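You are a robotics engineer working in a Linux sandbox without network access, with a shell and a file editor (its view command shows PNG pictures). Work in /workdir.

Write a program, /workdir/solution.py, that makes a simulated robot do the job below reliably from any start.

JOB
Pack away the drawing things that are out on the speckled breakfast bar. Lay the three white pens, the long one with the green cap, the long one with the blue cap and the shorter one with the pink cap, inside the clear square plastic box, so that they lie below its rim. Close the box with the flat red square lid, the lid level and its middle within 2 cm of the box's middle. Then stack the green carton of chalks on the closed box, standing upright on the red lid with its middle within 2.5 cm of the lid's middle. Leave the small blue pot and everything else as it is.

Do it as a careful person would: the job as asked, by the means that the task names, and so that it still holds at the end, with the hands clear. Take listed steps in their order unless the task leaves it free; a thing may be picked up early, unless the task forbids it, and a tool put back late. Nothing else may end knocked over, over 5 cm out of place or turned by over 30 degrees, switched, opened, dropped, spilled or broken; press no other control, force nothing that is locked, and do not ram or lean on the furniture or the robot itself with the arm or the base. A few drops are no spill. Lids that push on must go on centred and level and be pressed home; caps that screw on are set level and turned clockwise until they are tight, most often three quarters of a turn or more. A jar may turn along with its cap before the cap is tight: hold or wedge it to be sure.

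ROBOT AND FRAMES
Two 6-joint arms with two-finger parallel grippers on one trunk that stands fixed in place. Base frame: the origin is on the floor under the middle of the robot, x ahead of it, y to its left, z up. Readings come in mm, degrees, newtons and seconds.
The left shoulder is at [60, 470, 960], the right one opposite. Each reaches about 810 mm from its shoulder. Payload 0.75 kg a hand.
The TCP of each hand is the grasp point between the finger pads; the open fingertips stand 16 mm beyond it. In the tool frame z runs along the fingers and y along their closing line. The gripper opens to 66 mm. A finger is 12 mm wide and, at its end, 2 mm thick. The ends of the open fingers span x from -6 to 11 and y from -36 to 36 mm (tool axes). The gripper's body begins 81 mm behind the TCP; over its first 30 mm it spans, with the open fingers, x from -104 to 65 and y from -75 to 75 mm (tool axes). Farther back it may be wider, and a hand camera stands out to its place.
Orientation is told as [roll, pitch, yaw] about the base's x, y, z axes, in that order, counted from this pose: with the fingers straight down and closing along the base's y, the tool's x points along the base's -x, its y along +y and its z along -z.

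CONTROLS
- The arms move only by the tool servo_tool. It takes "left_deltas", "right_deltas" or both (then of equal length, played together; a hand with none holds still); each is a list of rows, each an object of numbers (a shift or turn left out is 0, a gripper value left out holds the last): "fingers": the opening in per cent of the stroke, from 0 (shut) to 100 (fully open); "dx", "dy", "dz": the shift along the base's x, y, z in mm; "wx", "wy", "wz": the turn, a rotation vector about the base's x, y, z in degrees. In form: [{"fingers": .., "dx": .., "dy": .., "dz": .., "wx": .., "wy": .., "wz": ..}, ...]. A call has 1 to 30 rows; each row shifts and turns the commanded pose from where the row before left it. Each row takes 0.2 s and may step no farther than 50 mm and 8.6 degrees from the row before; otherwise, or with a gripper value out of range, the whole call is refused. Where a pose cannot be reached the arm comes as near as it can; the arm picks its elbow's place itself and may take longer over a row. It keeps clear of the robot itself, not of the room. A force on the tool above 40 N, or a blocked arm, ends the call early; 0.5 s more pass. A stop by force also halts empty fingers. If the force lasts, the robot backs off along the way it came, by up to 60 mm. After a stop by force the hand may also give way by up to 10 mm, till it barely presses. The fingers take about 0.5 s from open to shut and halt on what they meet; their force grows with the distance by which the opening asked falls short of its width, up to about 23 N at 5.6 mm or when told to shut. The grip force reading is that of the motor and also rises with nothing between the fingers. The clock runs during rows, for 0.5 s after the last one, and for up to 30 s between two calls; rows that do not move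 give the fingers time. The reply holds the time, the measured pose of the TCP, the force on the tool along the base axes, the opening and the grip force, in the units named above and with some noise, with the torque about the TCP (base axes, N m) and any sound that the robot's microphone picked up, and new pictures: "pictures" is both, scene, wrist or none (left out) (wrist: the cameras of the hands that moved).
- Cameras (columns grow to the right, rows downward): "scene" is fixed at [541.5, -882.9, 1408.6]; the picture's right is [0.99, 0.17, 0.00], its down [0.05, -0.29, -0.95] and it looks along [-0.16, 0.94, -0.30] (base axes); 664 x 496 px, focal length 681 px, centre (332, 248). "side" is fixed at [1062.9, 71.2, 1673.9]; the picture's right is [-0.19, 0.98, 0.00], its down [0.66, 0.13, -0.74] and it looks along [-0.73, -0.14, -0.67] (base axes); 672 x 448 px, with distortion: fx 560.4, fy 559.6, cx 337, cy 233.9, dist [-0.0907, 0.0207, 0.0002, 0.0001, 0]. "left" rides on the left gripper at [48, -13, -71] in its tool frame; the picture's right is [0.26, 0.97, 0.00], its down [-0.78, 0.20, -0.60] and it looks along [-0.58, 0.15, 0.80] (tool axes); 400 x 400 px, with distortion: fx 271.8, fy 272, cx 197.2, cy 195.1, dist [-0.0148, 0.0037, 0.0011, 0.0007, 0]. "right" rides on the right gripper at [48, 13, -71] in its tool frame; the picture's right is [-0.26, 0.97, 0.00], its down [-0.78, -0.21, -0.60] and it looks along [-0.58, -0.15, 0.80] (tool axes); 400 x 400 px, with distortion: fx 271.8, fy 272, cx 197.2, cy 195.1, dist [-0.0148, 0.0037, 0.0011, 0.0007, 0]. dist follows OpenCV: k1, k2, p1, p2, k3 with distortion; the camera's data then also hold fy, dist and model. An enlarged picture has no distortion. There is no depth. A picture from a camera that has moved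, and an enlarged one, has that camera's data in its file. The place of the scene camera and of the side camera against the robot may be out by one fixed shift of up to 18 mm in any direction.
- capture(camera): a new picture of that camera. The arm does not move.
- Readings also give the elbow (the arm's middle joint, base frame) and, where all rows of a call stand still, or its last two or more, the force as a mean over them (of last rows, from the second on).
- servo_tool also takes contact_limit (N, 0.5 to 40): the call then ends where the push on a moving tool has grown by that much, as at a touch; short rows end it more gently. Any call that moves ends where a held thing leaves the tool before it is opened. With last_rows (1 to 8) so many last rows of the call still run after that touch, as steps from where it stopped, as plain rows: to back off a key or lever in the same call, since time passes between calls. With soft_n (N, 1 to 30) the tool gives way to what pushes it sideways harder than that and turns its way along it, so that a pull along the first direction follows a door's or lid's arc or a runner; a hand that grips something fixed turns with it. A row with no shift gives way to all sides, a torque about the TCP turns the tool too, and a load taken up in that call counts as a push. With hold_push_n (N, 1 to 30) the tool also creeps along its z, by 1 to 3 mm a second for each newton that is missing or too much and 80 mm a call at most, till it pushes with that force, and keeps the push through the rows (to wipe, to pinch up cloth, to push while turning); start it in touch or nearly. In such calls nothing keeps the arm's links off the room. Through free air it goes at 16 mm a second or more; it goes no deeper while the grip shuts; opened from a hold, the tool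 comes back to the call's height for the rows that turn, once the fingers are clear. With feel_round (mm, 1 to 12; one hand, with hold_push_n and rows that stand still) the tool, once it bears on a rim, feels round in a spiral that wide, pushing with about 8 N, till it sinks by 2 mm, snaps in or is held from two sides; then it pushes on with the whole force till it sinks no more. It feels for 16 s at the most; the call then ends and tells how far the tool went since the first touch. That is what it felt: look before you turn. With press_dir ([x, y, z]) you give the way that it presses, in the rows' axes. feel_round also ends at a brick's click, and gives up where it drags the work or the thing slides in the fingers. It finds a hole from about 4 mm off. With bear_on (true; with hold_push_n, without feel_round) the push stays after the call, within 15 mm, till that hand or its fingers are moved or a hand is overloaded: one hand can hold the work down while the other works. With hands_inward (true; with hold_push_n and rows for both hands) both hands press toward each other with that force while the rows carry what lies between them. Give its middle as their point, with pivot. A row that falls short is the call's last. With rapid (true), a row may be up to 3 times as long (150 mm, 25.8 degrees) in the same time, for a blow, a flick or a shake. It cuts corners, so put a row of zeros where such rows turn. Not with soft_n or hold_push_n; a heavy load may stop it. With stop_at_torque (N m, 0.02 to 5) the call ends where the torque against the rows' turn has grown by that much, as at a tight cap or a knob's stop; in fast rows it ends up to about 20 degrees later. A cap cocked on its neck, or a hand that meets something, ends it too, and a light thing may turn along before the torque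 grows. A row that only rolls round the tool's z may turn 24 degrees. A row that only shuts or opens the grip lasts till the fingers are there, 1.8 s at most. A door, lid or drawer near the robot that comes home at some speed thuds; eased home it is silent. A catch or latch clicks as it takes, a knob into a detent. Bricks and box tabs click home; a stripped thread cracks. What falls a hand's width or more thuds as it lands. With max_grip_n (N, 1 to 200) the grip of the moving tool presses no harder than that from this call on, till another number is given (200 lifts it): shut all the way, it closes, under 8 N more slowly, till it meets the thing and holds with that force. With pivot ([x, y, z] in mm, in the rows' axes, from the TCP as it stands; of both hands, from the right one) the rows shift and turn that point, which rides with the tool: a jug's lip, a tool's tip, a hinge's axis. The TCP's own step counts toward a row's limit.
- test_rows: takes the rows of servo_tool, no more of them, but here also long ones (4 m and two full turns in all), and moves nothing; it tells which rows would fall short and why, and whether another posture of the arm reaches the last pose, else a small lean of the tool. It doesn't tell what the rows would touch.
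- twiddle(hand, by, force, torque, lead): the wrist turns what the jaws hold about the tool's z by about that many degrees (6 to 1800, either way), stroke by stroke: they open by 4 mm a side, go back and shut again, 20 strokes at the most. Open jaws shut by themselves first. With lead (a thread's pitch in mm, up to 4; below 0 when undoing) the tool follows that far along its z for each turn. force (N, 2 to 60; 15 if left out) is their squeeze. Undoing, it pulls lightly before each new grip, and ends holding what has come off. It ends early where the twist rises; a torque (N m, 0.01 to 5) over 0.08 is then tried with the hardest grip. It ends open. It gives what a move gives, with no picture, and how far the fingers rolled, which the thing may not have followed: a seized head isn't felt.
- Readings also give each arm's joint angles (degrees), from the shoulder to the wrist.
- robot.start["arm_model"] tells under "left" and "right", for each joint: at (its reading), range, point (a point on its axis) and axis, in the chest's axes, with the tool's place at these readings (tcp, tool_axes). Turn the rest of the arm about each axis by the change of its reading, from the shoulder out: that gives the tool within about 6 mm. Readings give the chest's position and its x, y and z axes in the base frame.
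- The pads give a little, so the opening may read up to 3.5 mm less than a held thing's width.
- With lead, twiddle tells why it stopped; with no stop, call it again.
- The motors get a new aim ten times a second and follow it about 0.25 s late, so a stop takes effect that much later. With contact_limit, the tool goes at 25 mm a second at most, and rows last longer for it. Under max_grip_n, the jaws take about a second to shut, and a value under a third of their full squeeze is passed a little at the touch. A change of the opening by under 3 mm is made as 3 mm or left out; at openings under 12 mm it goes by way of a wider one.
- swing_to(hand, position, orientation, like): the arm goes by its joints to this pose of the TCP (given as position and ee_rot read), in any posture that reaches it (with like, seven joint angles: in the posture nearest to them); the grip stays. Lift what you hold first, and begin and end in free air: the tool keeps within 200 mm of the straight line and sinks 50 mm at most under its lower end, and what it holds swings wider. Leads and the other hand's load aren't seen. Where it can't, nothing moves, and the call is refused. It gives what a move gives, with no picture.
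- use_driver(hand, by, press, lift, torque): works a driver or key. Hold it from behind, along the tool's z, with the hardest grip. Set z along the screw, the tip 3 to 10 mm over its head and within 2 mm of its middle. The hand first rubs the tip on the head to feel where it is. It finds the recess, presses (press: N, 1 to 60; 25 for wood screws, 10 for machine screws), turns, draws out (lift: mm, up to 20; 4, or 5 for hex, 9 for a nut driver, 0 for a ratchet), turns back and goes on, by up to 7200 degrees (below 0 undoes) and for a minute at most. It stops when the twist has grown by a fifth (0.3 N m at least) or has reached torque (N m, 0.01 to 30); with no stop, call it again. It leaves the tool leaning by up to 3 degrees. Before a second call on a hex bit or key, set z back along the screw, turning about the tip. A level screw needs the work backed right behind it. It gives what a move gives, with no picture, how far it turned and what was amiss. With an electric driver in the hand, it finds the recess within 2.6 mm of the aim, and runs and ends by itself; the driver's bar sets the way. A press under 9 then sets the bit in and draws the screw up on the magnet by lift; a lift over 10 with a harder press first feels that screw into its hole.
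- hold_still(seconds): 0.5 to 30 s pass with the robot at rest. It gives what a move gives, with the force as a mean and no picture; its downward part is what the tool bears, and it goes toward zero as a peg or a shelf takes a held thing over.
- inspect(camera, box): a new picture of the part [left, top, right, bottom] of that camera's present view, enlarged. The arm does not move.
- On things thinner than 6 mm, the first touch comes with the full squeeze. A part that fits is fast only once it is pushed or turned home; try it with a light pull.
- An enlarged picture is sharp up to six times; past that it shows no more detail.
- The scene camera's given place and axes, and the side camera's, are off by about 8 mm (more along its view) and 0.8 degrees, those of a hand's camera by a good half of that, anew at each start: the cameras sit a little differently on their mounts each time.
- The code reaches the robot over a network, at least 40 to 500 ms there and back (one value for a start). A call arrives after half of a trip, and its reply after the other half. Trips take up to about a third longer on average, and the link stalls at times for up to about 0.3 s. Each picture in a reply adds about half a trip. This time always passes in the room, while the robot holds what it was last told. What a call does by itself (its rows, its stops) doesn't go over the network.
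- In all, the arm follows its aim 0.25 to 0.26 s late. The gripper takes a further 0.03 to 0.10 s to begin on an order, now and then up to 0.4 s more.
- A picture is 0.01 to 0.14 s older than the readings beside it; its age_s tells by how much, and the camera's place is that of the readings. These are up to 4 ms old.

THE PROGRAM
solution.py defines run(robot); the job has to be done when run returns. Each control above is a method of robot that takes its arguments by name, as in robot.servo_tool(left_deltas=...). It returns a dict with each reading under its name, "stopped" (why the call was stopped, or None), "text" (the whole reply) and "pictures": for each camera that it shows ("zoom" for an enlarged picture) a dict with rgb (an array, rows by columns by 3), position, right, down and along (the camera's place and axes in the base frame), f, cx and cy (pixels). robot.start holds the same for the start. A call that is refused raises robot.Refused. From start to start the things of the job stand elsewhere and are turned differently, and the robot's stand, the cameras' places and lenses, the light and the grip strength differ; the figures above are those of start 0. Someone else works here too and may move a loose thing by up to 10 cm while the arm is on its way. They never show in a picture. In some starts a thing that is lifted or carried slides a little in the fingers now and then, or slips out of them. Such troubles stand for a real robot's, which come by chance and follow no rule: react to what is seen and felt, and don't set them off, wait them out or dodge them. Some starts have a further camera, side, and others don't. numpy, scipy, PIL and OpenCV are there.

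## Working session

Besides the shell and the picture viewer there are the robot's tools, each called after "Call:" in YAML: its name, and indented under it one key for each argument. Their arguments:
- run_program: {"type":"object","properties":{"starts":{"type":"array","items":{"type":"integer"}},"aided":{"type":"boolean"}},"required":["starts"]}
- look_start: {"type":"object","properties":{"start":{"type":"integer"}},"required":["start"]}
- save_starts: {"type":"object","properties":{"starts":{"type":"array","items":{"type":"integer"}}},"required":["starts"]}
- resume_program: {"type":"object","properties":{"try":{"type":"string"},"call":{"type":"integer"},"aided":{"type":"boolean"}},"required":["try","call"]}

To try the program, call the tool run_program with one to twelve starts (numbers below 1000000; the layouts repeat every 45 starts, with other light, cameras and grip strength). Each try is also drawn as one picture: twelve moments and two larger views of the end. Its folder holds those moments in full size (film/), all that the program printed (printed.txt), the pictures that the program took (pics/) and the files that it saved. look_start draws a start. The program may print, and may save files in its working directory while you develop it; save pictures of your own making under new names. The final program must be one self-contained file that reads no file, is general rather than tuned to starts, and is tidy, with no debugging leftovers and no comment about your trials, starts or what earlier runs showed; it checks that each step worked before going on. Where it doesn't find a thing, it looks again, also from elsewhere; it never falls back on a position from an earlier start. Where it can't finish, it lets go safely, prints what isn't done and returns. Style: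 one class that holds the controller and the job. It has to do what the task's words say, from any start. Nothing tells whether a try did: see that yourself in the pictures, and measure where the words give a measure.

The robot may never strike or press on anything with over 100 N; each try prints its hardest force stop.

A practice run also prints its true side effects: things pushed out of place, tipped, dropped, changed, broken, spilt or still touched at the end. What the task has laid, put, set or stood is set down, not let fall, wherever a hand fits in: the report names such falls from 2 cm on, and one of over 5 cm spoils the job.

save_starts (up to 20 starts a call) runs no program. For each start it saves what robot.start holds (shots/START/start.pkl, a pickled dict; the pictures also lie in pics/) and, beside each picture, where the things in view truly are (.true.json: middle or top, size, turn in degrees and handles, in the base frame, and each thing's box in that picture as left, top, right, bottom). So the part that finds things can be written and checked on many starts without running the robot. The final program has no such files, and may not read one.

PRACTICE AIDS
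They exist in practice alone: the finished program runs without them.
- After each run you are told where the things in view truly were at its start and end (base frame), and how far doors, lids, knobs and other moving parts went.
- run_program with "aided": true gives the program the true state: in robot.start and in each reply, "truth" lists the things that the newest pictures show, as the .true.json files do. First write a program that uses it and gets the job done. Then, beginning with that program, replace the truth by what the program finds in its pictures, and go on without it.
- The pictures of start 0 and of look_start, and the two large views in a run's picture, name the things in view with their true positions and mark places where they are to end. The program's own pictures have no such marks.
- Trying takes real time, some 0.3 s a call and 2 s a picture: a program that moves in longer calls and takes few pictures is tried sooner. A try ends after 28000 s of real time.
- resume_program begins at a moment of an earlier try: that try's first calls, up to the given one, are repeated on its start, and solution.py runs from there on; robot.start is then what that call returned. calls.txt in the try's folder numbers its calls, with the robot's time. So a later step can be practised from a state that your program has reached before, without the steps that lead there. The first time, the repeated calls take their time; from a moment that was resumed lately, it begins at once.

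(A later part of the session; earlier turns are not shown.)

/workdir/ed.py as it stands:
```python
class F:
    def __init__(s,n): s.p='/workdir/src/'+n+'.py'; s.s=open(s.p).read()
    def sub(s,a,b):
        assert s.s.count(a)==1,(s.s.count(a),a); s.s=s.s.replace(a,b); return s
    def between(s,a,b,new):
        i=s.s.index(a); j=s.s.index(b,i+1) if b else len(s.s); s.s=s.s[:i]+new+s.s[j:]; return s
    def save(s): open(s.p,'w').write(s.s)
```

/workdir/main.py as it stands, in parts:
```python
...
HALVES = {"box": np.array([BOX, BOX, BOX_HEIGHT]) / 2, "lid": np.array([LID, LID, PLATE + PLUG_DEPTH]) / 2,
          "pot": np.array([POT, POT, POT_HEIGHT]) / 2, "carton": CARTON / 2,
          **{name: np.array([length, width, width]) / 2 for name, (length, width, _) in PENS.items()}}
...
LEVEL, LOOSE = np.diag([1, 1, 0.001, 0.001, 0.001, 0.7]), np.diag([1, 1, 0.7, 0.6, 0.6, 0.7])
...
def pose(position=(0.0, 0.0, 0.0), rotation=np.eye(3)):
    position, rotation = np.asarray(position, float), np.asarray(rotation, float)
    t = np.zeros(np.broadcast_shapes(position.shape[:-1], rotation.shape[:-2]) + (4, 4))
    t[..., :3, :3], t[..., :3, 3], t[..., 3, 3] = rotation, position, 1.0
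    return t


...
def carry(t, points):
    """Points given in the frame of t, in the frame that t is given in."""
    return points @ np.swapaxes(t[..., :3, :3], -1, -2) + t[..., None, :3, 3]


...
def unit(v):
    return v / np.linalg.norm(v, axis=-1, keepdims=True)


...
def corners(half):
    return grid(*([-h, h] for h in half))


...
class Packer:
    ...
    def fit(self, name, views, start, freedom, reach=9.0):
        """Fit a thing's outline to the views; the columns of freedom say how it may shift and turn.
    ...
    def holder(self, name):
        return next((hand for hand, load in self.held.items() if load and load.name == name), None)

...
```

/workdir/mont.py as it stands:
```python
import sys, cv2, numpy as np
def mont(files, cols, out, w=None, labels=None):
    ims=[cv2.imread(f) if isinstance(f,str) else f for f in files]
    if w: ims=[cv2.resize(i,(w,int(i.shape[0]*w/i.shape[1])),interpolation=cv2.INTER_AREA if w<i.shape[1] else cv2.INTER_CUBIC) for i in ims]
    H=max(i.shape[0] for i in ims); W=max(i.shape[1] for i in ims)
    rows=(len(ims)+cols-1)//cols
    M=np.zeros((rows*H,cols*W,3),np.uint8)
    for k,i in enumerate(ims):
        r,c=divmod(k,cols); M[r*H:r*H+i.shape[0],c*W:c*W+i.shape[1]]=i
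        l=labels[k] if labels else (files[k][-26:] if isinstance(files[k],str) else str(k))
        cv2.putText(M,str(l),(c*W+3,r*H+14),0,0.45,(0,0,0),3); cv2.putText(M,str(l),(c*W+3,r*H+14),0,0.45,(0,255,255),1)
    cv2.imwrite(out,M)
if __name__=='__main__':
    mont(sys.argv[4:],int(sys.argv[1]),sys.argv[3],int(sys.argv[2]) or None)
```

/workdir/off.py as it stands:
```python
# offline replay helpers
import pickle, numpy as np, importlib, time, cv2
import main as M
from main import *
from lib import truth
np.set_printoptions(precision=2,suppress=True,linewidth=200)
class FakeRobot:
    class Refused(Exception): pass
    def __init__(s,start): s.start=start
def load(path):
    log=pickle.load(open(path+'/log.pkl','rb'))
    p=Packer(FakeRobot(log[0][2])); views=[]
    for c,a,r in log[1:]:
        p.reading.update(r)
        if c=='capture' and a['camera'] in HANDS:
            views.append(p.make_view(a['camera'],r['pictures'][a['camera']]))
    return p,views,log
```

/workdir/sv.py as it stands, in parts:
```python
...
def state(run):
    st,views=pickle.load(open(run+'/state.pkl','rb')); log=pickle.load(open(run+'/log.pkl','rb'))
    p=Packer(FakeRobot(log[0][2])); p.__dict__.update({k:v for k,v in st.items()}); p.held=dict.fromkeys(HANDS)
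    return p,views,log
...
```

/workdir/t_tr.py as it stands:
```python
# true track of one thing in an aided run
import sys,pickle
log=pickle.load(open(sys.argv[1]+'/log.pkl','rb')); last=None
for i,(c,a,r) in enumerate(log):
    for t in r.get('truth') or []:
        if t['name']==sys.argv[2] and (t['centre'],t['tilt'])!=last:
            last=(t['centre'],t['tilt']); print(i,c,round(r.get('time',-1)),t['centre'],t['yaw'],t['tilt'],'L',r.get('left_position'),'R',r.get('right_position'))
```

```bash
cd /workdir && python3 t_tr.py runs/024_start163 'green felt pen' | cut -c1-130; grep -n "make_room\|draw_out\|plan_pen" runs/024_start163/dev.txt | head -20; sed -n '/#31 /,+6p;/#35 /,+6p' runs/024_start145/dev.txt | cut -c1-160; python3 sv.py runs/024_start145 31 35
```

```text
0 start 0 [312.0, 20.0, 916.0] 90.0 90 L [307.5, 175.4, 1173.0] R [300.4, -470.6, 1158.3]
41 servo_tool 110 [352.0, -25.0, 916.0] 91.0 90 L [291.6, 20.2, 968.2] R [214.1, -397.7, 1168.1]
42 capture -1 [357.0, -31.0, 916.0] 90.0 90 L None R None
61 servo_tool 142 [358.0, -31.0, 916.0] 90.0 90 L [310.0, -30.0, 927.0] R [212.5, -398.5, 1168.2]
62 servo_tool 145 [338.0, -11.0, 916.0] 90.0 90 L [289.9, -11.0, 927.0] R [212.4, -398.5, 1168.3]
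63 servo_tool 146 [337.0, -11.0, 916.0] 90.0 90 L [289.5, -10.1, 927.0] R [212.4, -398.5, 1168.3]
78 servo_tool 174 [338.0, -10.0, 918.0] 90.0 90 L [303.8, -7.8, 930.1] R [211.8, -398.6, 1169.0]
79 servo_tool 176 [320.0, -2.0, 970.0] 90.0 90 L [286.3, 1.3, 983.3] R [211.8, -398.6, 1169.0]
80 servo_tool 178 [319.0, -2.0, 1037.0] 90.0 90 L [285.5, 1.5, 1049.6] R [211.5, -398.8, 1168.9]
81 servo_tool 181 [365.0, 153.0, 1053.0] 131.0 77 L [339.8, 136.7, 1072.3] R [211.5, -398.8, 1168.9]
82 servo_tool 188 [365.0, 154.0, 1053.0] 132.0 77 L [339.4, 137.9, 1072.4] R [321.3, -73.5, 1201.8]
84 servo_tool 191 [365.0, 155.0, 1053.0] 132.0 77 L [339.3, 138.3, 1072.7] R [406.1, 14.5, 1093.1]
87 servo_tool 194 [366.0, 153.0, 1011.0] 131.0 77 L [340.0, 136.5, 1030.6] R [406.4, 14.7, 1093.4]
89 servo_tool 197 [364.0, 153.0, 960.0] 131.0 77 L [338.6, 136.1, 979.8] R [406.7, 14.9, 1093.5]
90 servo_tool 199 [366.0, 154.0, 939.0] 131.0 77 L [339.8, 136.0, 958.6] R [406.8, 15.0, 1093.4]
91 servo_tool 200 [364.0, 152.0, 920.0] 124.0 90 L [339.9, 136.3, 957.4] R [406.9, 15.1, 1093.4]
146 servo_tool 311 [365.0, 151.0, 920.0] 124.0 90 L [338.5, 162.4, 955.6] R [417.7, -19.2, 1136.6]
147 servo_tool 312 [366.0, 151.0, 920.0] 124.0 90 L [337.9, 161.8, 953.3] R [417.8, -19.1, 1136.6]
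25:[36 t72 w196]   > plan_pen green
26:[36 t72 w198]   < plan_pen merit 13.4 left
52:[50 t125 w324]   > plan_pen green
53:[50 t125 w325]   > make_room green -inf
54:[50 t125 w325]    > draw_out green
56:[50 t125 w326]     > plan_pen green
57:[50 t125 w327]     < plan_pen merit 5.3 left
59:[50 t125 w327]     > plan_pen green
60:[50 t125 w328]     < plan_pen merit 10.4 left
81:[63 t146 w379]    < draw_out True
82:[63 t146 w379]   < make_room True
90:[69 t159 w412]   > plan_pen green
91:[69 t159 w413]   < plan_pen merit 10.7 left
139:[94 t205 w543]   > plan_pen blue
140:[94 t205 w544]   < plan_pen merit 10.4 left
191:[126 t272 w703]   > plan_pen pink
192:[126 t272 w704]   < plan_pen merit 13.2 left
[99 t245 w650]    snap right #31 True [-0.8  1.  -0.2  0.   0.1 -0. ] q [ 38  36  56   5  76 123]
[99 t245 w650]    > review pink
[99 t245 w650]     know pink [498.7 -89.8 917. ] yaw 90.7 tilt 0.0 [ 0.1  0.1  0.  -0.  -0.   0.1]
[99 t245 w650]    < review TROUBLE not seen where expected: the carton
[99 t245 w650]   < take TROUBLE not seen where expected: the carton
[99 t245 w650]  < pack_pen TROUBLE not seen where expected: the carton
[100 t248 w654]  > search carton
[112 t284 w733]    snap right #35 True [-0.8  1.2 -0.3 -0.   0.1 -0. ] q [ 38  35  57   5  75 123]
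[112 t284 w733]    > review pink
[112 t284 w733]     know pink [498.7 -89.8 917. ] yaw 90.6 tilt 0.0 [ 0.1  0.1  0.  -0.  -0.  -0. ]
[112 t284 w733]    < review TROUBLE not seen where expected: the carton
[112 t284 w733]   < take TROUBLE not seen where expected: the carton
[112 t284 w733]  < pack_pen TROUBLE not seen where expected: the carton
[113 t287 w737]  > search carton
```

View /workdir/v/sv.png

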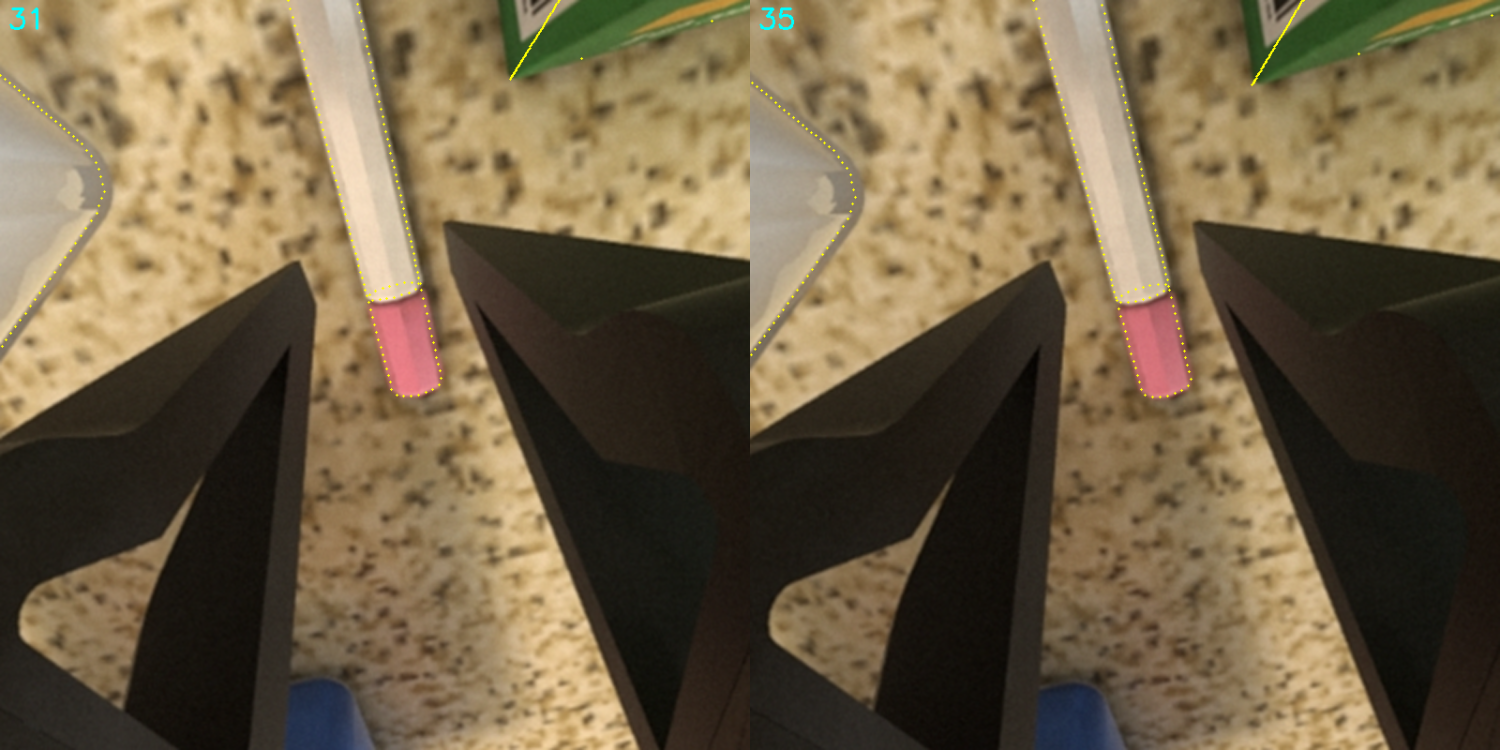

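```bash
cd /workdir && cat src/c_map.py | sed -n 1,110p; cat sv.py | head -30; cat t_rev3.py
```

```text
    # ------------------------------------------------------------------ pictures and the map

    @staticmethod
    def camera_pose(picture):
        axes = np.array([picture["right"], picture["down"], picture["along"]], float).T
        return pose(picture["position"], Rotation.from_matrix(axes).as_matrix())

    @staticmethod
    def lens(picture):
        return np.array([[picture["f"], 0, picture["cx"]], [0, picture.get("fy", picture["f"]), picture["cy"]],
                         [0, 0, 1]], float)

    def make_view(self, hand, picture):
        """A hand's picture without distortion, placed by the arm model."""
        lens, rgb = self.lens(picture), np.ascontiguousarray(picture["rgb"], np.uint8)
        if "dist" in picture:
            maps = cv2.initUndistortRectifyMap(lens, np.array(picture["dist"], float), None, lens,
                                               rgb.shape[1::-1], cv2.CV_32FC1)
            rgb = cv2.remap(rgb, *maps, cv2.INTER_CUBIC, borderMode=cv2.BORDER_REPLICATE)
        view = Record(hand=hand, rgb=rgb, lens=lens, q=self.joints(hand), gap=self.gap(hand), placed=False)
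        view.pose = self.tool_at(hand, view.q) @ self.mount(hand)
        view.open, view.blocks = self.open_part(view), self.arm_blocks(OTHER[hand])
        return view

    def open_part(self, view):
        """Where the picture is not covered by its own fingers."""
        covered = np.zeros(view.rgb.shape[:2], np.uint8)
        eye = Record(pose=self.mount(view.hand), lens=view.lens)
        for side in (-1, 1):
            base = [[-27, side * (view.gap / 2 + 6), -75], [25, side * (view.gap / 2 + 28), -42]]
            pixels = self.project(eye, np.vstack([self.finger_points(view.gap, side, [0, 0.5, 0.9]), base]))
            pixels = np.vstack([pixels, np.array(covered.shape[::-1]) * [0.5 + side, 1]])
            cv2.fillConvexPoly(covered, cv2.convexHull(np.int32(np.clip(pixels, -3000, 3000))), 1)
        return shrink(covered == 0, 7)

    @staticmethod
    def project(view, points):
        c = carry(np.linalg.inv(view.pose), np.atleast_2d(points))
        return (c @ view.lens.T)[..., :2] / np.maximum(c[..., 2:], 1.0)

    @staticmethod
    def sample(image, pixels):
        """The image's values at these pixels; 0 outside it."""
        columns, rows = np.moveaxis(np.int32(np.clip(np.round(pixels), -1, image.shape[1::-1])), -1, 0)
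        return np.pad(image, [(0, 1), (0, 1)] + [(0, 0)] * (image.ndim - 2))[rows, columns]

    @staticmethod
    def pixel_rates(view, points):
        """How the points' pixels change with a shift of the points (n x 2 x 3)."""
        c = (points - view.pose[:3, 3]) @ view.pose[:3, :3]
        rates = view.lens[:2, :2] @ (np.eye(2, 3) - c[:, :2, None] / c[:, 2:, None] * UP) / c[:, 2:, None]
        return rates @ view.pose[:3, :3].T

    @staticmethod
    def pose_rates(rates, points, origin):
        """Rates against a shift of points, widened by those against a turn about an origin."""
        return np.concatenate([rates, np.radians(np.cross((points - origin)[:, None], rates))], -1)

    @staticmethod
    def cast(view, pixels, height=BAR):
        """Where the rays through these pixels meet a level plane."""
        rays = np.c_[pixels, np.ones(len(pixels))] @ np.linalg.inv(view.lens).T @ view.pose[:3, :3].T
        return view.pose[:3, 3] + rays * (height - view.pose[2, 3]) / np.minimum(rays[:, 2:], -1e-3)

    @staticmethod
    def map_points(cells, height=BAR):
        return np.c_[cells + MAP_ORIGIN, np.full(len(cells), height)]

    def from_above(self, view, image, height=BAR):
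        """An image of the view's size, laid onto the map's grid at this height."""
        plane = np.c_[[0, 1, 0], [1, 0, 0], np.r_[MAP_ORIGIN, height] - view.pose[:3, 3]]
        return cv2.warpPerspective(image, view.lens @ view.pose[:3, :3].T @ plane, MAP_SHAPE[::-1],
                                   flags=cv2.INTER_LINEAR | cv2.WARP_INVERSE_MAP)

    def sharpness(self, view, height=BAR):
        """Per pixel, how many pixels cover a mm of a level plane there; 0 where it isn't seen."""
        rows, columns = np.indices(view.rgb.shape[:2], np.float32)
        down = -view.pose[2, :3] @ np.linalg.inv(view.lens)
        dip = np.maximum(down[0] * columns + down[1] * rows + down[2], 0)
        return (view.lens[0, 0] * dip ** 1.5 / max(view.pose[2, 3] - height, 1.0)).astype(np.float32)

    def speckles(self, view):
        """The view's fine pattern on the map's grid, and how far to trust it in each cell."""
        grey = view.rgb.astype(np.float32).mean(-1)
        spots = self.cast(view, grid(*(np.arange(2, n, 4) for n in grey.shape))[:, ::-1])
        covered = self.hidden(view.pose[:3, 3], spots, {**self.thing_blocks(), **view.blocks})
        covered = np.kron(covered.reshape(len(grey) // 4, -1), np.ones((4, 4), bool))
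        usable = shrink(view.open & ~covered & (blur(grey, 2.5) > 45), 5)
        usable[:2], usable[-2:], usable[:, :2], usable[:, -2:] = False, False, False, False
        trust = self.from_above(view, self.sharpness(view) * usable)
        seen = shrink(trust > 0.36, 5).astype(np.float32)
        grey = blur(self.from_above(view, grey), 0.9)
        mean = blur(grey * seen, 4) / (blur(seen, 4) + 1e-3)
        pattern = np.clip((grey - mean) / (mean + 10), -0.3, 0.3) * seen
        lively = shrink(cv2.blur(np.abs(pattern), (11, 11)) > 0.018, 7)
        return Record(pattern=pattern, trust=np.minimum(trust, 1.3) * seen * lively)

    def match(self, a, b, radius, most=70):
        """Cells of pattern a and the cells of pattern b that show the same speckles."""
        both = shrink((a.trust > 0) & (b.trust > 0), 2 * PATCH - 7)
        rim = PATCH + radius + 1
        cells = rim + np.argwhere(both[rim:-rim:5, rim:-rim:5]) * 5
        if len(cells) < 30:
            return np.zeros((0, 2)), np.zeros((0, 2))
        spacing = max(10.0, np.sqrt(25 * len(cells) / most) * 1.15)
        cells = self.random.permutation(cells)
        cells = cells[np.unique(cells // spacing, axis=0, return_index=True)[1]]
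        pairs = []
        for r, c in cells:
            patch = a.pattern[r - PATCH:r + PATCH + 1, c - PATCH:c + PATCH + 1]
# usage: sv.py run view_numbers...   montage of views with the believed things drawn in
import sys, pickle, numpy as np, cv2, main as M
from main import *
from off import FakeRobot
from mont import mont
np.set_printoptions(precision=2,suppress=True,linewidth=200)
def state(run):
    st,views=pickle.load(open(run+'/state.pkl','rb')); log=pickle.load(open(run+'/log.pkl','rb'))
    p=Packer(FakeRobot(log[0][2])); p.__dict__.update({k:v for k,v in st.items()}); p.held=dict.fromkeys(HANDS)
    return p,views,log
def draw(p,v,things,k=2):
    im=cv2.resize(v.rgb,None,fx=k,fy=k,interpolation=cv2.INTER_CUBIC)
    for n,t in things.items():
        if n=='pot': continue
        for part,c in p.parts(n):
            pts,_=p.outline(v,carry(t,part))
            for u in p.project(v,pts):
                if np.abs(u).max()<2000: cv2.circle(im,tuple(np.int32((u+0.5)*k)),1,(255,255,0),-1)
    return im
if __name__=='__main__':
    p,views,log=state(sys.argv[1]); ids=list(map(int,sys.argv[2:]))
    ims=[draw(p,views[i][1],views[i][2]) for i in ids]
    for im,i in zip(ims,ids): cv2.putText(im,str(i),(8,30),0,1,(0,255,255),2)
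    c=min(len(ims),3 if len(ims)>4 else 2); ims+=[np.zeros_like(ims[0])]*(-len(ims)%c)
    out=np.vstack([np.hstack(ims[i:i+c]) for i in range(0,len(ims),c)]); f=min(1,1500/out.shape[1])
    cv2.imwrite('v/sv.png',cv2.resize(out,None,fx=f,fy=f,interpolation=cv2.INTER_AREA)[...,::-1])
# false alarm / detection rates of review() over logged views
from ds import *
import sys
rng=np.random.default_rng(0)
from collections import defaultdict
S=defaultdict(list)
for run in sys.argv[1:]:
    p,D=dataset(run); p.alarms=Counter()
    for k,v,th,ok in D[16:]:
        v.open=p.open_part(v)
        for n in ok:
            for disp in (0,1):
                p.things=dict(th); p.packed=set(); p.lost=set(THINGS)-{n}; p.alarms.clear()
                if n in ('lid','carton') and not any(abs(th[n][2,3]-z)<3.5 for z in (966,981,985,1000,1078)): continue
                if disp:
                    if n=='box' and p.closed(): continue
                    p.things[n]=moved(th[n],rng.uniform(25,70)*heading(rng.uniform(0,360)))
                try: r='ok' if p.review(v,n) else '?'
                except Trouble: r='gone'
                S[n,disp].append((r,run[5:].replace('start','')+':%d:%s'%(k,n)))
for (n,d),L in sorted(S.items()):
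    print(n,d,Counter(r for r,_ in L),' '.join(x for r,x in L if r==('gone','ok')[d]))
```

```bash
cd /workdir && cat > t_tmp.py <<'E'
from sv import *
import glob
from collections import Counter
p,views,log=state('runs/024_start145')
for i in (31,35):
    _,v,th=views[i]; print(i,np.round(carry(np.linalg.inv(v.pose)@th['carton'],corners(HALVES['carton']))[:,2]))
C=Counter()
for run in sorted(glob.glob('runs/02[34]_*')):
    p,views,log=state(run)
    for k,(i,v,th) in enumerate(views[16:],16):
        if len(th)<7: continue
        p.things=dict(th); p.packed=set()
        for n in ('carton','lid','box'):
            t=th[n]
            if unit(v.pose[:3,3]-t[:3,3])[2]<0.25: continue
            d=carry(np.linalg.inv(v.pose)@t,corners(HALVES[n]))[:,2].min()
            if d<10:
                f=p.fit(n,[v],t,3*LEVEL); C[n,'behind',f.count>=45,bool(f.good)]+=1
            else: C[n,'front']+=1
print(sorted(C.items(),key=str))
E
python3 t_tmp.py
```

```text
31 [121. -47. 107. -61. 115. -53. 101. -67.]
35 [123. -46. 109. -59. 118. -51. 104. -64.]
[(('box', 'behind', False, False), 70), (('box', 'behind', False, True), 4), (('box', 'front'), 526), (('carton', 'behind', False, False), 37), (('carton', 'behind', False, True), 2), (('carton', 'behind', True, False), 4), (('carton', 'behind', True, True), 3), (('carton', 'front'), 427), (('lid', 'behind', False, False), 68), (('lid', 'behind', False, True), 12), (('lid', 'behind', True, True), 2), (('lid', 'front'), 466)]
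```

```bash
cd /workdir && python3 - <<'E'
from ed import F
F('d_find').sub("""            if self.holder(name) or dip < 0.25:
                continue
""","""            ahead = carry(np.linalg.inv(view.pose) @ t, corners(HALVES[name]))[:, 2].min() > 0
            if self.holder(name) or dip < 0.25 or not (ahead or name == target):
                continue
""").save()
E
./build.sh j_all.py && grep -n "ahead" main.py && sed -n 110,293p src/c_map.py
```

```text
1111:            ahead = carry(np.linalg.inv(view.pose) @ t, corners(HALVES[name]))[:, 2].min() > 0
1112:            if self.holder(name) or dip < 0.25 or not (ahead or name == target):
            patch = a.pattern[r - PATCH:r + PATCH + 1, c - PATCH:c + PATCH + 1]
            score = cv2.matchTemplate(b.pattern[r - rim:r + rim + 1, c - rim:c + rim + 1] + self.grain(rim),
                                      patch, cv2.TM_CCOEFF_NORMED)
            _, best, _, (j, i) = cv2.minMaxLoc(score)
            if best > 0.5 and 0 < min(i, j) and max(i, j) < len(score) - 1:
                sides = score[[i - 1, i + 1], j], score[i, [j - 1, j + 1]]
                part = [(high - low) / (4 * best - 2 * low - 2 * high + 1e-9) for low, high in sides]
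                pairs.append([r, c, r + i - radius - 1 + part[0], c + j - radius - 1 + part[1]])
        pairs = np.array(pairs, float).reshape(-1, 4)
        if len(pairs) >= 10:
            good = cv2.findHomography(pairs[:, :2], pairs[:, 2:], cv2.RANSAC, 1.2 + radius / 40)[1]
            if good is not None and good.sum() >= 10:
                pairs = pairs[good[:, 0] > 0]
                return pairs[:, :2], pairs[:, 2:]
        return np.zeros((0, 2)), np.zeros((0, 2))

    @staticmethod
    def grain(rim):
        """A faint checkerboard, which keeps blank stretches from matching everything."""
        return (np.indices((2 * rim + 1,) * 2).sum(0) % 2 * 0.004).astype(np.float32)

    def tie_views(self, views, radius, same_hand=False):
        """Pixels of pairs of views that show the same spots of the bar."""
        patterns = [self.speckles(view) for view in views]
        coarse = np.array([p.trust[::10, ::10].ravel() > 0 for p in patterns], float)
        shared, pairs = coarse @ coarse.T, set()
        for i, view in enumerate(views):
            for hand in [view.hand] if same_hand else HANDS:
                near = [j for j in np.argsort(-shared[i]) if j != i and views[j].hand == hand]
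                pairs |= {(min(i, j), max(i, j)) for j in near[:3]}
        ties = []
        for i, j in sorted(pairs):
            a, b = self.match(patterns[i], patterns[j], radius, 50)
            if len(a):
                ties.append((i, j, self.project(views[i], self.map_points(a)),
                             self.project(views[j], self.map_points(b))))
        return ties

    @staticmethod
    def find_steps(image, pixels, normals, reach):
        """How far along each normal the image falls most steeply, and by how much."""
        along = np.arange(-reach - 1.5, reach + 1.6, 0.5)[:, None, None]
        aside = np.array([-1.5, -0.5, 0.5, 1.5])[:, None] * (normals[:, None, None, ::-1] * [1, -1])
        spots = np.float32(pixels[:, None, None] + along * normals[:, None, None] + aside)
        profile = cv2.remap(image, spots.reshape(len(pixels), -1, 2), None, cv2.INTER_LINEAR,
                            borderMode=cv2.BORDER_REPLICATE).reshape(spots.shape[:3]).mean(-1)
        fall = profile[:, :-4] - profile[:, 4:]
        best = 1 + (fall[:, 1:-1] * (1 - 0.3 * np.abs(along[3:-3, 0, 0]) / reach)).argmax(1)
        low, top, high = (fall[np.arange(len(fall)), best + k] for k in (-1, 0, 1))
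        part = np.clip((high - low) / np.maximum(4 * top - 2 * low - 2 * high, 1e-6), -1, 1)
        return (best - 1 + part) / 2 - reach, top

    def finger_edges(self, hand, views):
        """Points on the open fingers' outline, and where the hand's pictures show that outline."""
        own = [view for view in views if view.hand == hand]
        light = np.sort([view.rgb.max(-1) for view in own], 0)[-3:].mean(0).astype(np.float32)
        eye, found = Record(pose=self.mount(hand), lens=own[0].lens), []
        edges = ([-1.9, 0, 0], [9.9, 0, 0]), ([-1.9, 0, 0], [-14.5, 4, -40]), ([8, 2, 0], [3.3, 6.6, -16])
        for side in (-1, 1):
            body = self.project(eye, [FINGER_MIDDLE, side * (STROKE / 2 + 3), 4])[0]
            for start, run in edges:
                points = (start + np.linspace(0.2, 0.85, 8)[:, None] * run + [0, STROKE / 2, TIP]) * [1, side, 1]
                pixels = self.project(eye, points)
                normal = unit(pixels[-1] - pixels[0])[::-1] * [1, -1]
                normals = np.tile(normal * np.sign(normal @ (pixels[0] - body)), (len(points), 1))
                shift, fall = self.find_steps(-light, pixels, normals, 9)
                good = (fall > 15) & (np.abs(pixels - 200).max(1) < 188)
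                found.append(np.c_[points, pixels + shift[:, None] * normals, normals][good])
        return eye, np.vstack(found)

    def adjust(self, views, ties, fingers):
        """Fit the views' poses and the arms' errors together to the tied pixels and the fingers' edges."""
        n = 6 * len(views)
        spread = np.r_[[2.5] * 6, 0.01, 0.12, 0.15, 0.8, 0.8, 0.3, [2.0] * 3, [6.0] * 3, [1.0] * 3]
        spread = np.r_[spread, spread, 15.0]
        for _ in range(8):
            normal, pull = np.zeros((n + 43, n + 43)), np.zeros(n + 43)

            def add(columns, rates, miss):
                normal[np.ix_(columns, columns)] += rates.T @ rates
                pull[columns] -= rates.T @ miss

            add(n + np.arange(43), np.diag(1 / spread),
                np.r_[self.arm_error["left"], self.arm_error["right"], self.bar_shift] / spread)
            for i, j, here, there in ties:
                a, b = views[i], views[j]
                spots = self.cast(a, here)
                rays, rates = spots - a.pose[:3, 3], self.pixel_rates(b, spots)
                sliding = rates @ (np.eye(3) - rays[:, :, None] / rays[:, 2:, None] * UP)
                rates = np.concatenate([self.pose_rates(sliding, spots, a.pose[:3, 3]),
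                                        -self.pose_rates(rates, spots, b.pose[:3, 3])], -1)
                miss = self.project(b, spots) - there
                size = np.linalg.norm(miss, axis=1, keepdims=True)
                weight = 1 / np.sqrt(0.3 + 0.6 * size * np.minimum(1, size / (np.median(size) + 0.1)) ** 2)
                add(np.r_[6 * i:6 * i + 6, 6 * j:6 * j + 6], (rates * weight[..., None]).reshape(-1, 12),
                    (miss * weight).ravel())
            for k, hand in enumerate(HANDS):
                own = [i for i, view in enumerate(views) if view.hand == hand]
                q, error = np.array([views[i].q for i in own]), self.arm_error[hand]
                model, *others = (self.model_tool(hand, q, e) @ self.mount(hand, e)
                                  for e in error + 0.01 * np.eye(22, 21, -1))
                rates = np.stack([offset(model, other) / 0.01 for other in others], -1)
                for i, t, rate in zip(own, model, rates):
                    miss = offset(t, views[i].pose)
                    weight = 1 / np.array([0.7] * 3 + [0.14] * 3)
                    weight /= np.sqrt(max(1.0, np.linalg.norm(miss * weight) / 6))
                    add(np.r_[6 * i:6 * i + 6, n + 21 * k:n + 21 * k + 21, n + 42],
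                        np.c_[np.eye(6), -rate, -rate[:, 14]] * weight[:, None], miss * weight)
                if fingers:
                    eye, edges = fingers[hand]
                    eye.pose, (points, pixels, normals) = self.mount(hand), np.split(edges, [3, 5], 1)
                    rates = -self.pose_rates(self.pixel_rates(eye, points), points, eye.pose[:3, 3])
                    miss = np.sum((self.project(eye, points) - pixels) * normals, 1)
                    weight = 1 / np.sqrt(2 + miss ** 2)
                    add(n + 21 * k + np.arange(15, 21), np.sum(rates * (normals * weight[:, None])[..., None], 1),
                        miss * weight)
            step = np.linalg.solve(normal, pull)
            for view, change in zip(views, step[:n].reshape(-1, 6)):
                view.pose = moved(view.pose, change[:3], change[3:])
            self.arm_error["left"] += step[n:n + 21]
            self.arm_error["right"] += step[n + 21:n + 42]
            self.bar_shift += step[-1]

    def build_map(self, views):
        """Calibrate both arms on these views and merge them into the map of the bar."""
        for radius, same_hand in ((45, True), (45, False), (5, False)):
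            ties = self.tie_views(views, radius, same_hand)
            self.adjust(views, ties, {hand: self.finger_edges(hand, views) for hand in HANDS if radius < 10})
        tints = {hand: [] for hand in HANDS}
        for i, view in enumerate(views):
            pixels = [tie[2 + tie[:2].index(i)] for tie in ties if i in tie[:2]]
            view.placed, view.open = sum(map(len, pixels)) >= 30, self.open_part(view)
            if view.placed:
                tints[view.hand].append(self.sample(self.chroma(view, 3.0), np.vstack(pixels)))
        if min(map(len, tints.values())) < 3:
            raise Trouble("the hands' pictures do not show enough of the bar")
        self.tint = {hand: np.median(np.vstack(tints[hand]), 0) for hand in HANDS}
        self.merge_views(views)

    def merge_views(self, views):
        """Lay the views over each other; the bar's front edge is where they stop agreeing."""
        total, weight, power, alone = np.zeros((4, *MAP_SHAPE), np.float32)
        for seen in (self.speckles(view) for view in views if view.placed):
            share = seen.trust ** 3
            total, weight = total + share * seen.pattern, weight + share
            power, alone = power + share * seen.pattern ** 2, alone + (share * seen.pattern) ** 2
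        agreement = blur(total ** 2 - alone, 2) / (blur(weight * power - alone, 2) + 1e-5)
        bar = cv2.morphologyEx(np.uint8(agreement > 0.6), cv2.MORPH_OPEN, np.ones((25, 25), np.uint8))
        self.map = Record(pattern=total / (weight + 1e-4), trust=weight, rim=cv2.convexHull(cv2.findNonZero(bar)))
        self.edge = MAP_ORIGIN[0] + np.argmax(bar.sum(1) > 70) + 2

    def place_view(self, view):
        """Correct a view's pose against the map; returns on how many spots, 0 if it failed."""
        expected, prior = view.pose, np.diag(1 / np.array([3.0] * 3 + [0.6] * 3) ** 2)
        for radius in (24, 4):
            here, there = self.match(self.speckles(view), self.map, radius)
            if len(here) == 0:
                view.pose = expected
                return 0
            pixels, spots = self.project(view, self.map_points(here)), self.map_points(there)
            for _ in range(5):
                rates = -self.pose_rates(self.pixel_rates(view, spots), spots, view.pose[:3, 3])
                miss = self.project(view, spots) - pixels
                scale = np.linalg.norm(rates[:, :, :3], axis=(1, 2))[:, None]
                weight = 1 / np.sqrt(0.3 + (0.3 * scale) ** 2 + 0.3 * np.linalg.norm(miss, axis=1, keepdims=True))
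                rates, miss = (rates * weight[..., None]).reshape(-1, 6), (miss * weight).ravel()
                step = np.linalg.solve(rates.T @ rates + prior,
                                       -rates.T @ miss - prior @ offset(expected, view.pose))
                view.pose = moved(view.pose, step[:3], step[3:])
        return len(here)

    def snap(self, hand):
        """Take a hand's picture and, with the map, learn from it where the hand truly is."""
        view = self.make_view(hand, self.call("capture", camera=hand)["pictures"][hand])
        matches = 0 if self.map is None else self.place_view(view)
        if matches:
            view.placed = True
            model = self.model_tool(hand, view.q, self.arm_error[hand])
            self.drift[hand] = (view.q, offset(model, view.pose @ np.linalg.inv(self.mount(hand))))
            seen = self.speckles(view)
            new = (self.map.trust < 0.1) & (seen.trust > 0.5) & (matches >= 25)
            self.map.pattern[new], self.map.trust[new] = seen.pattern[new], seen.trust[new]
        return view
```

Call:
run_program:
  starts: [181,184,186,192,195,200]
  aided: true

```text
start 181: the program ran to its end; ended at 588 s after 243 calls; force stops 0; side effects: none; picture: runs/025_start181/film.png
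truly, at the start (base frame, mm): green felt pen middle [312.0, 20.0, 916.0], turned 90.0 degrees; food box middle [386.0, 158.0, 945.0], turned -11.0 degrees; blue felt pen middle [312.0, 270.0, 916.0], turned 90.0 degrees; pink marker pen middle [500.0, 102.0, 917.0], turned 0.0 degrees; food box lid middle [400.0, -100.0, 966.0], turned 0.0 degrees; chalks box middle [582.0, 112.0, 1000.0], turned 0.0 degrees; dumpling press lever middle [380.0, -589.0, 1023.0], turned to 105.0 degrees (shut 0.0, open 105.0); lettuce heart middle [514.0, -524.0, 942.0], turned 0.0 degrees; lettuce heart middle [521.0, -466.0, 940.0], turned 3.0 degrees; dumpling press middle [380.0, -692.0, 935.0], turned 0.0 degrees; salad board middle [515.0, -490.0, 915.0], turned 0.0 degrees; filled dumpling wrapper middle [550.0, -655.0, 931.0], turned 0.0 degrees; blue-sprig dumpling plate middle [550.0, -690.0, 919.0], turned 86.0 degrees; filled dumpling wrapper middle [550.0, -725.0, 931.0], turned 0.0 degrees; snack pot middle [400.0, -100.0, 935.0], turned 0.0 degrees
truly, at the end (base frame, mm): green felt pen middle [345.0, 165.0, 920.0], turned 124.0 degrees; food box middle [346.0, 166.0, 945.0], turned -11.0 degrees; blue felt pen middle [348.0, 160.0, 933.0], turned -147.0 degrees; pink marker pen middle [363.0, 136.0, 941.0], turned -46.0 degrees; food box lid middle [345.0, 163.0, 981.0], turned -10.0 degrees; chalks box middle [343.0, 160.0, 1078.0], turned 19.0 degrees; dumpling press lever middle [380.0, -589.0, 1023.0], turned to 105.0 degrees (shut 0.0, open 105.0); lettuce heart middle [521.0, -466.0, 940.0], turned 3.0 degrees; lettuce heart middle [514.0, -524.0, 942.0], turned 0.0 degrees; salad board middle [515.0, -490.0, 915.0], turned 0.0 degrees; dumpling press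 middle [380.0, -692.0, 935.0], turned 0.0 degrees; snack pot middle [400.0, -100.0, 935.0], turned 0.0 degrees
truly, parts that move: dumpling press lever turns from 0 (shut) to 105 (open) degrees: 105 at the start, 105 to 105 on the way, 105 at the end; near bar stool seat turns from -180 (shut) to 180 (open) degrees: -0 at the start, -0 to -0 on the way, -0 at the end
Trouble: not seen where expected: the box.
The pens are in the box, the lid is on and the carton stands on it.

start 184: the program ran to its end; ended at 576 s after 228 calls; force stops 0; side effects: none; picture: runs/025_start184/film.png
truly, at the start (base frame, mm): green felt pen middle [312.0, -130.0, 916.0], turned 90.0 degrees; food box middle [389.0, 11.0, 945.0], turned -7.0 degrees; blue felt pen middle [312.0, 120.0, 916.0], turned 90.0 degrees; pink marker pen middle [500.0, -48.0, 917.0], turned 0.0 degrees; food box lid middle [400.0, -250.0, 966.0], turned 0.0 degrees; chalks box middle [592.0, -93.0, 1000.0], turned 0.0 degrees; snack pot middle [400.0, -250.0, 935.0], turned 0.0 degrees
truly, at the end (base frame, mm): green felt pen middle [359.0, 11.0, 920.0], turned 135.0 degrees; food box middle [352.0, 15.0, 945.0], turned -7.0 degrees; blue felt pen middle [343.0, 30.0, 920.0], turned 14.0 degrees; pink marker pen middle [406.0, 3.0, 928.0], turned 5.0 degrees; food box lid middle [353.0, 13.0, 981.0], turned -7.0 degrees; chalks box middle [349.0, 16.0, 1078.0], turned 20.0 degrees; snack pot middle [400.0, -250.0, 935.0], turned 0.0 degrees; dumpling press lever middle [380.0, -739.0, 1023.0], turned to 105.0 degrees (shut 0.0, open 105.0); lettuce heart middle [521.0, -616.0, 940.0], turned 3.0 degrees
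truly, parts that move: dumpling press lever turns from 0 (shut) to 105 (open) degrees: 105 at the start, 105 to 105 on the way, 105 at the end; near bar stool seat turns from -180 (shut) to 180 (open) degrees: -0 at the start, -0 to -0 on the way, -0 at the end
Trouble: not seen where expected: the pink pen.
The pens are in the box, the lid is on and the carton stands on it.

start 186: the program ran to its end; ended at 479 s after 205 calls; force stops 0; side effects: none; picture: runs/025_start186/film.png
truly, at the start (base frame, mm): green felt pen middle [312.0, -180.0, 916.0], turned 90.0 degrees; food box middle [361.0, -37.0, 945.0], turned 81.0 degrees; blue felt pen middle [312.0, 70.0, 916.0], turned 90.0 degrees; pink marker pen middle [500.0, -98.0, 917.0], turned 0.0 degrees; food box lid middle [400.0, -300.0, 966.0], turned 0.0 degrees; chalks box middle [667.0, -99.0, 1000.0], turned 0.0 degrees; snack pot middle [400.0, -300.0, 935.0], turned 0.0 degrees
truly, at the end (base frame, mm): green felt pen middle [358.0, -34.0, 920.0], turned 128.0 degrees; food box middle [361.0, -36.0, 945.0], turned 81.0 degrees; blue felt pen middle [379.0, -29.0, 933.0], turned -148.0 degrees; pink marker pen middle [371.0, -90.0, 929.0], turned 98.0 degrees; food box lid middle [363.0, -38.0, 981.0], turned -9.0 degrees; chalks box middle [361.0, -33.0, 1078.0], turned -10.0 degrees; snack pot middle [400.0, -300.0, 935.0], turned 0.0 degrees; dumpling press lever middle [380.0, -789.0, 1023.0], turned to 105.0 degrees (shut 0.0, open 105.0)
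truly, parts that move: dumpling press lever turns from 0 (shut) to 105 (open) degrees: 105 at the start, 105 to 105 on the way, 105 at the end; near bar stool seat turns from -180 (shut) to 180 (open) degrees: -0 at the start, -0 to -0 on the way, -0 at the end
The pens are in the box, the lid is on and the carton stands on it.

start 192: the program ran to its end; ended at 481 s after 232 calls; force stops 0; side effects: none; picture: runs/025_start192/film.png
truly, at the start (base frame, mm): green felt pen middle [362.0, -230.0, 916.0], turned 90.0 degrees; food box middle [451.0, -113.0, 945.0], turned -90.0 degrees; blue felt pen middle [362.0, 20.0, 916.0], turned 90.0 degrees; pink marker pen middle [550.0, -148.0, 917.0], turned 0.0 degrees; food box lid middle [450.0, -350.0, 966.0], turned 0.0 degrees; chalks box middle [521.0, -239.0, 1000.0], turned 0.0 degrees; snack pot middle [450.0, -350.0, 935.0], turned 0.0 degrees
truly, at the end (base frame, mm): green felt pen middle [415.0, -110.0, 920.0], turned 136.0 degrees; food box middle [413.0, -113.0, 945.0], turned -90.0 degrees; blue felt pen middle [410.0, -110.0, 933.0], turned 46.0 degrees; pink marker pen middle [418.0, -57.0, 928.0], turned 79.0 degrees; food box lid middle [413.0, -112.0, 981.0], turned 0.0 degrees; chalks box middle [409.0, -112.0, 1078.0], turned 39.0 degrees; snack pot middle [450.0, -350.0, 935.0], turned 0.0 degrees
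truly, parts that move: near bar stool seat turns from -180 (shut) to 180 (open) degrees: -0 at the start, -0 to -0 on the way, -0 at the end
Trouble: the carton has slid in the fingers.
The pens are in the box, the lid is on and the carton stands on it.

start 195: the program ran to its end; ended at 520 s after 223 calls; force stops 0; side effects: none; picture: runs/025_start195/film.png
truly, at the start (base frame, mm): green felt pen middle [312.0, -180.0, 916.0], turned 90.0 degrees; food box middle [366.0, -52.0, 945.0], turned -164.0 degrees; blue felt pen middle [312.0, 70.0, 916.0], turned 90.0 degrees; pink marker pen middle [500.0, -98.0, 917.0], turned 0.0 degrees; food box lid middle [400.0, -300.0, 966.0], turned 0.0 degrees; chalks box middle [677.0, -102.0, 1000.0], turned 0.0 degrees; snack pot middle [400.0, -300.0, 935.0], turned 0.0 degrees; bunch of chrysanthemums middle [690.0, -431.0, 1142.0], turned 0.0 degrees
truly, at the end (base frame, mm): green felt pen middle [359.0, -64.0, 920.0], turned 63.0 degrees; food box middle [366.0, -52.0, 945.0], turned -164.0 degrees; blue felt pen middle [365.0, -52.0, 932.0], turned 160.0 degrees; pink marker pen middle [419.0, -16.0, 921.0], turned 21.0 degrees; food box lid middle [367.0, -52.0, 981.0], turned 16.0 degrees; chalks box middle [366.0, -49.0, 1078.0], turned -20.0 degrees; snack pot middle [400.0, -300.0, 935.0], turned 0.0 degrees; dumpling press lever middle [380.0, -789.0, 1023.0], turned to 105.0 degrees (shut 0.0, open 105.0)
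truly, parts that move: dumpling press lever turns from 0 (shut) to 105 (open) degrees: 105 at the start, 105 to 105 on the way, 105 at the end; near bar stool seat turns from -180 (shut) to 180 (open) degrees: -0 at the start, -0 to -0 on the way, -0 at the end
Trouble: not seen where expected: the pink pen.
The pens are in the box, the lid is on and the carton stands on it.

start 200: the program ran to its end; ended at 475 s after 211 calls; force stops 1, the hardest at 40 N; side effects: none; picture: runs/025_start200/film.png
truly, at the start (base frame, mm): green felt pen middle [362.0, 70.0, 916.0], turned 90.0 degrees; food box middle [426.0, 172.0, 945.0], turned 90.0 degrees; blue felt pen middle [362.0, 320.0, 916.0], turned 90.0 degrees; pink marker pen middle [550.0, 152.0, 917.0], turned 0.0 degrees; food box lid middle [450.0, -50.0, 966.0], turned 0.0 degrees; chalks box middle [686.0, 69.0, 1000.0], turned 0.0 degrees; dumpling press lever middle [430.0, -539.0, 1023.0], turned to 105.0 degrees (shut 0.0, open 105.0); dumpling press middle [430.0, -642.0, 935.0], turned 0.0 degrees; lettuce heart middle [564.0, -474.0, 942.0], turned 0.0 degrees; lettuce heart middle [571.0, -416.0, 940.0], turned 3.0 degrees; salad board middle [565.0, -440.0, 915.0], turned 0.0 degrees; snack pot middle [450.0, -50.0, 935.0], turned 0.0 degrees; filled dumpling wrapper middle [600.0, -605.0, 931.0], turned 0.0 degrees; blue-sprig dumpling plate middle [600.0, -640.0, 919.0], turned 86.0 degrees; filled dumpling wrapper middle [600.0, -675.0, 931.0], turned 0.0 degrees
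truly, at the end (base frame, mm): green felt pen middle [412.0, 178.0, 920.0], turned -68.0 degrees; food box middle [421.0, 175.0, 945.0], turned 90.0 degrees; blue felt pen middle [434.0, 163.0, 920.0], turned 139.0 degrees; pink marker pen middle [477.0, 167.0, 928.0], turned -1.0 degrees; food box lid middle [421.0, 174.0, 981.0], turned 0.0 degrees; chalks box middle [421.0, 169.0, 1078.0], turned 30.0 degrees; dumpling press lever middle [430.0, -539.0, 1023.0], turned to 105.0 degrees (shut 0.0, open 105.0); dumpling press middle [430.0, -642.0, 935.0], turned 0.0 degrees; lettuce heart middle [564.0, -474.0, 942.0], turned 0.0 degrees; lettuce heart middle [571.0, -416.0, 940.0], turned 3.0 degrees; salad board middle [565.0, -440.0, 915.0], turned 0.0 degrees
truly, parts that move: dumpling press lever turns from 0 (shut) to 105 (open) degrees: 105 at the start, 105 to 105 on the way, 105 at the end; near bar stool seat turns from -180 (shut) to 180 (open) degrees: -0 at the start, -0 to -0 on the way, -0 at the end
Trouble: the left arm was stopped on its way.
The pens are in the box, the lid is on and the carton stands on it.
```

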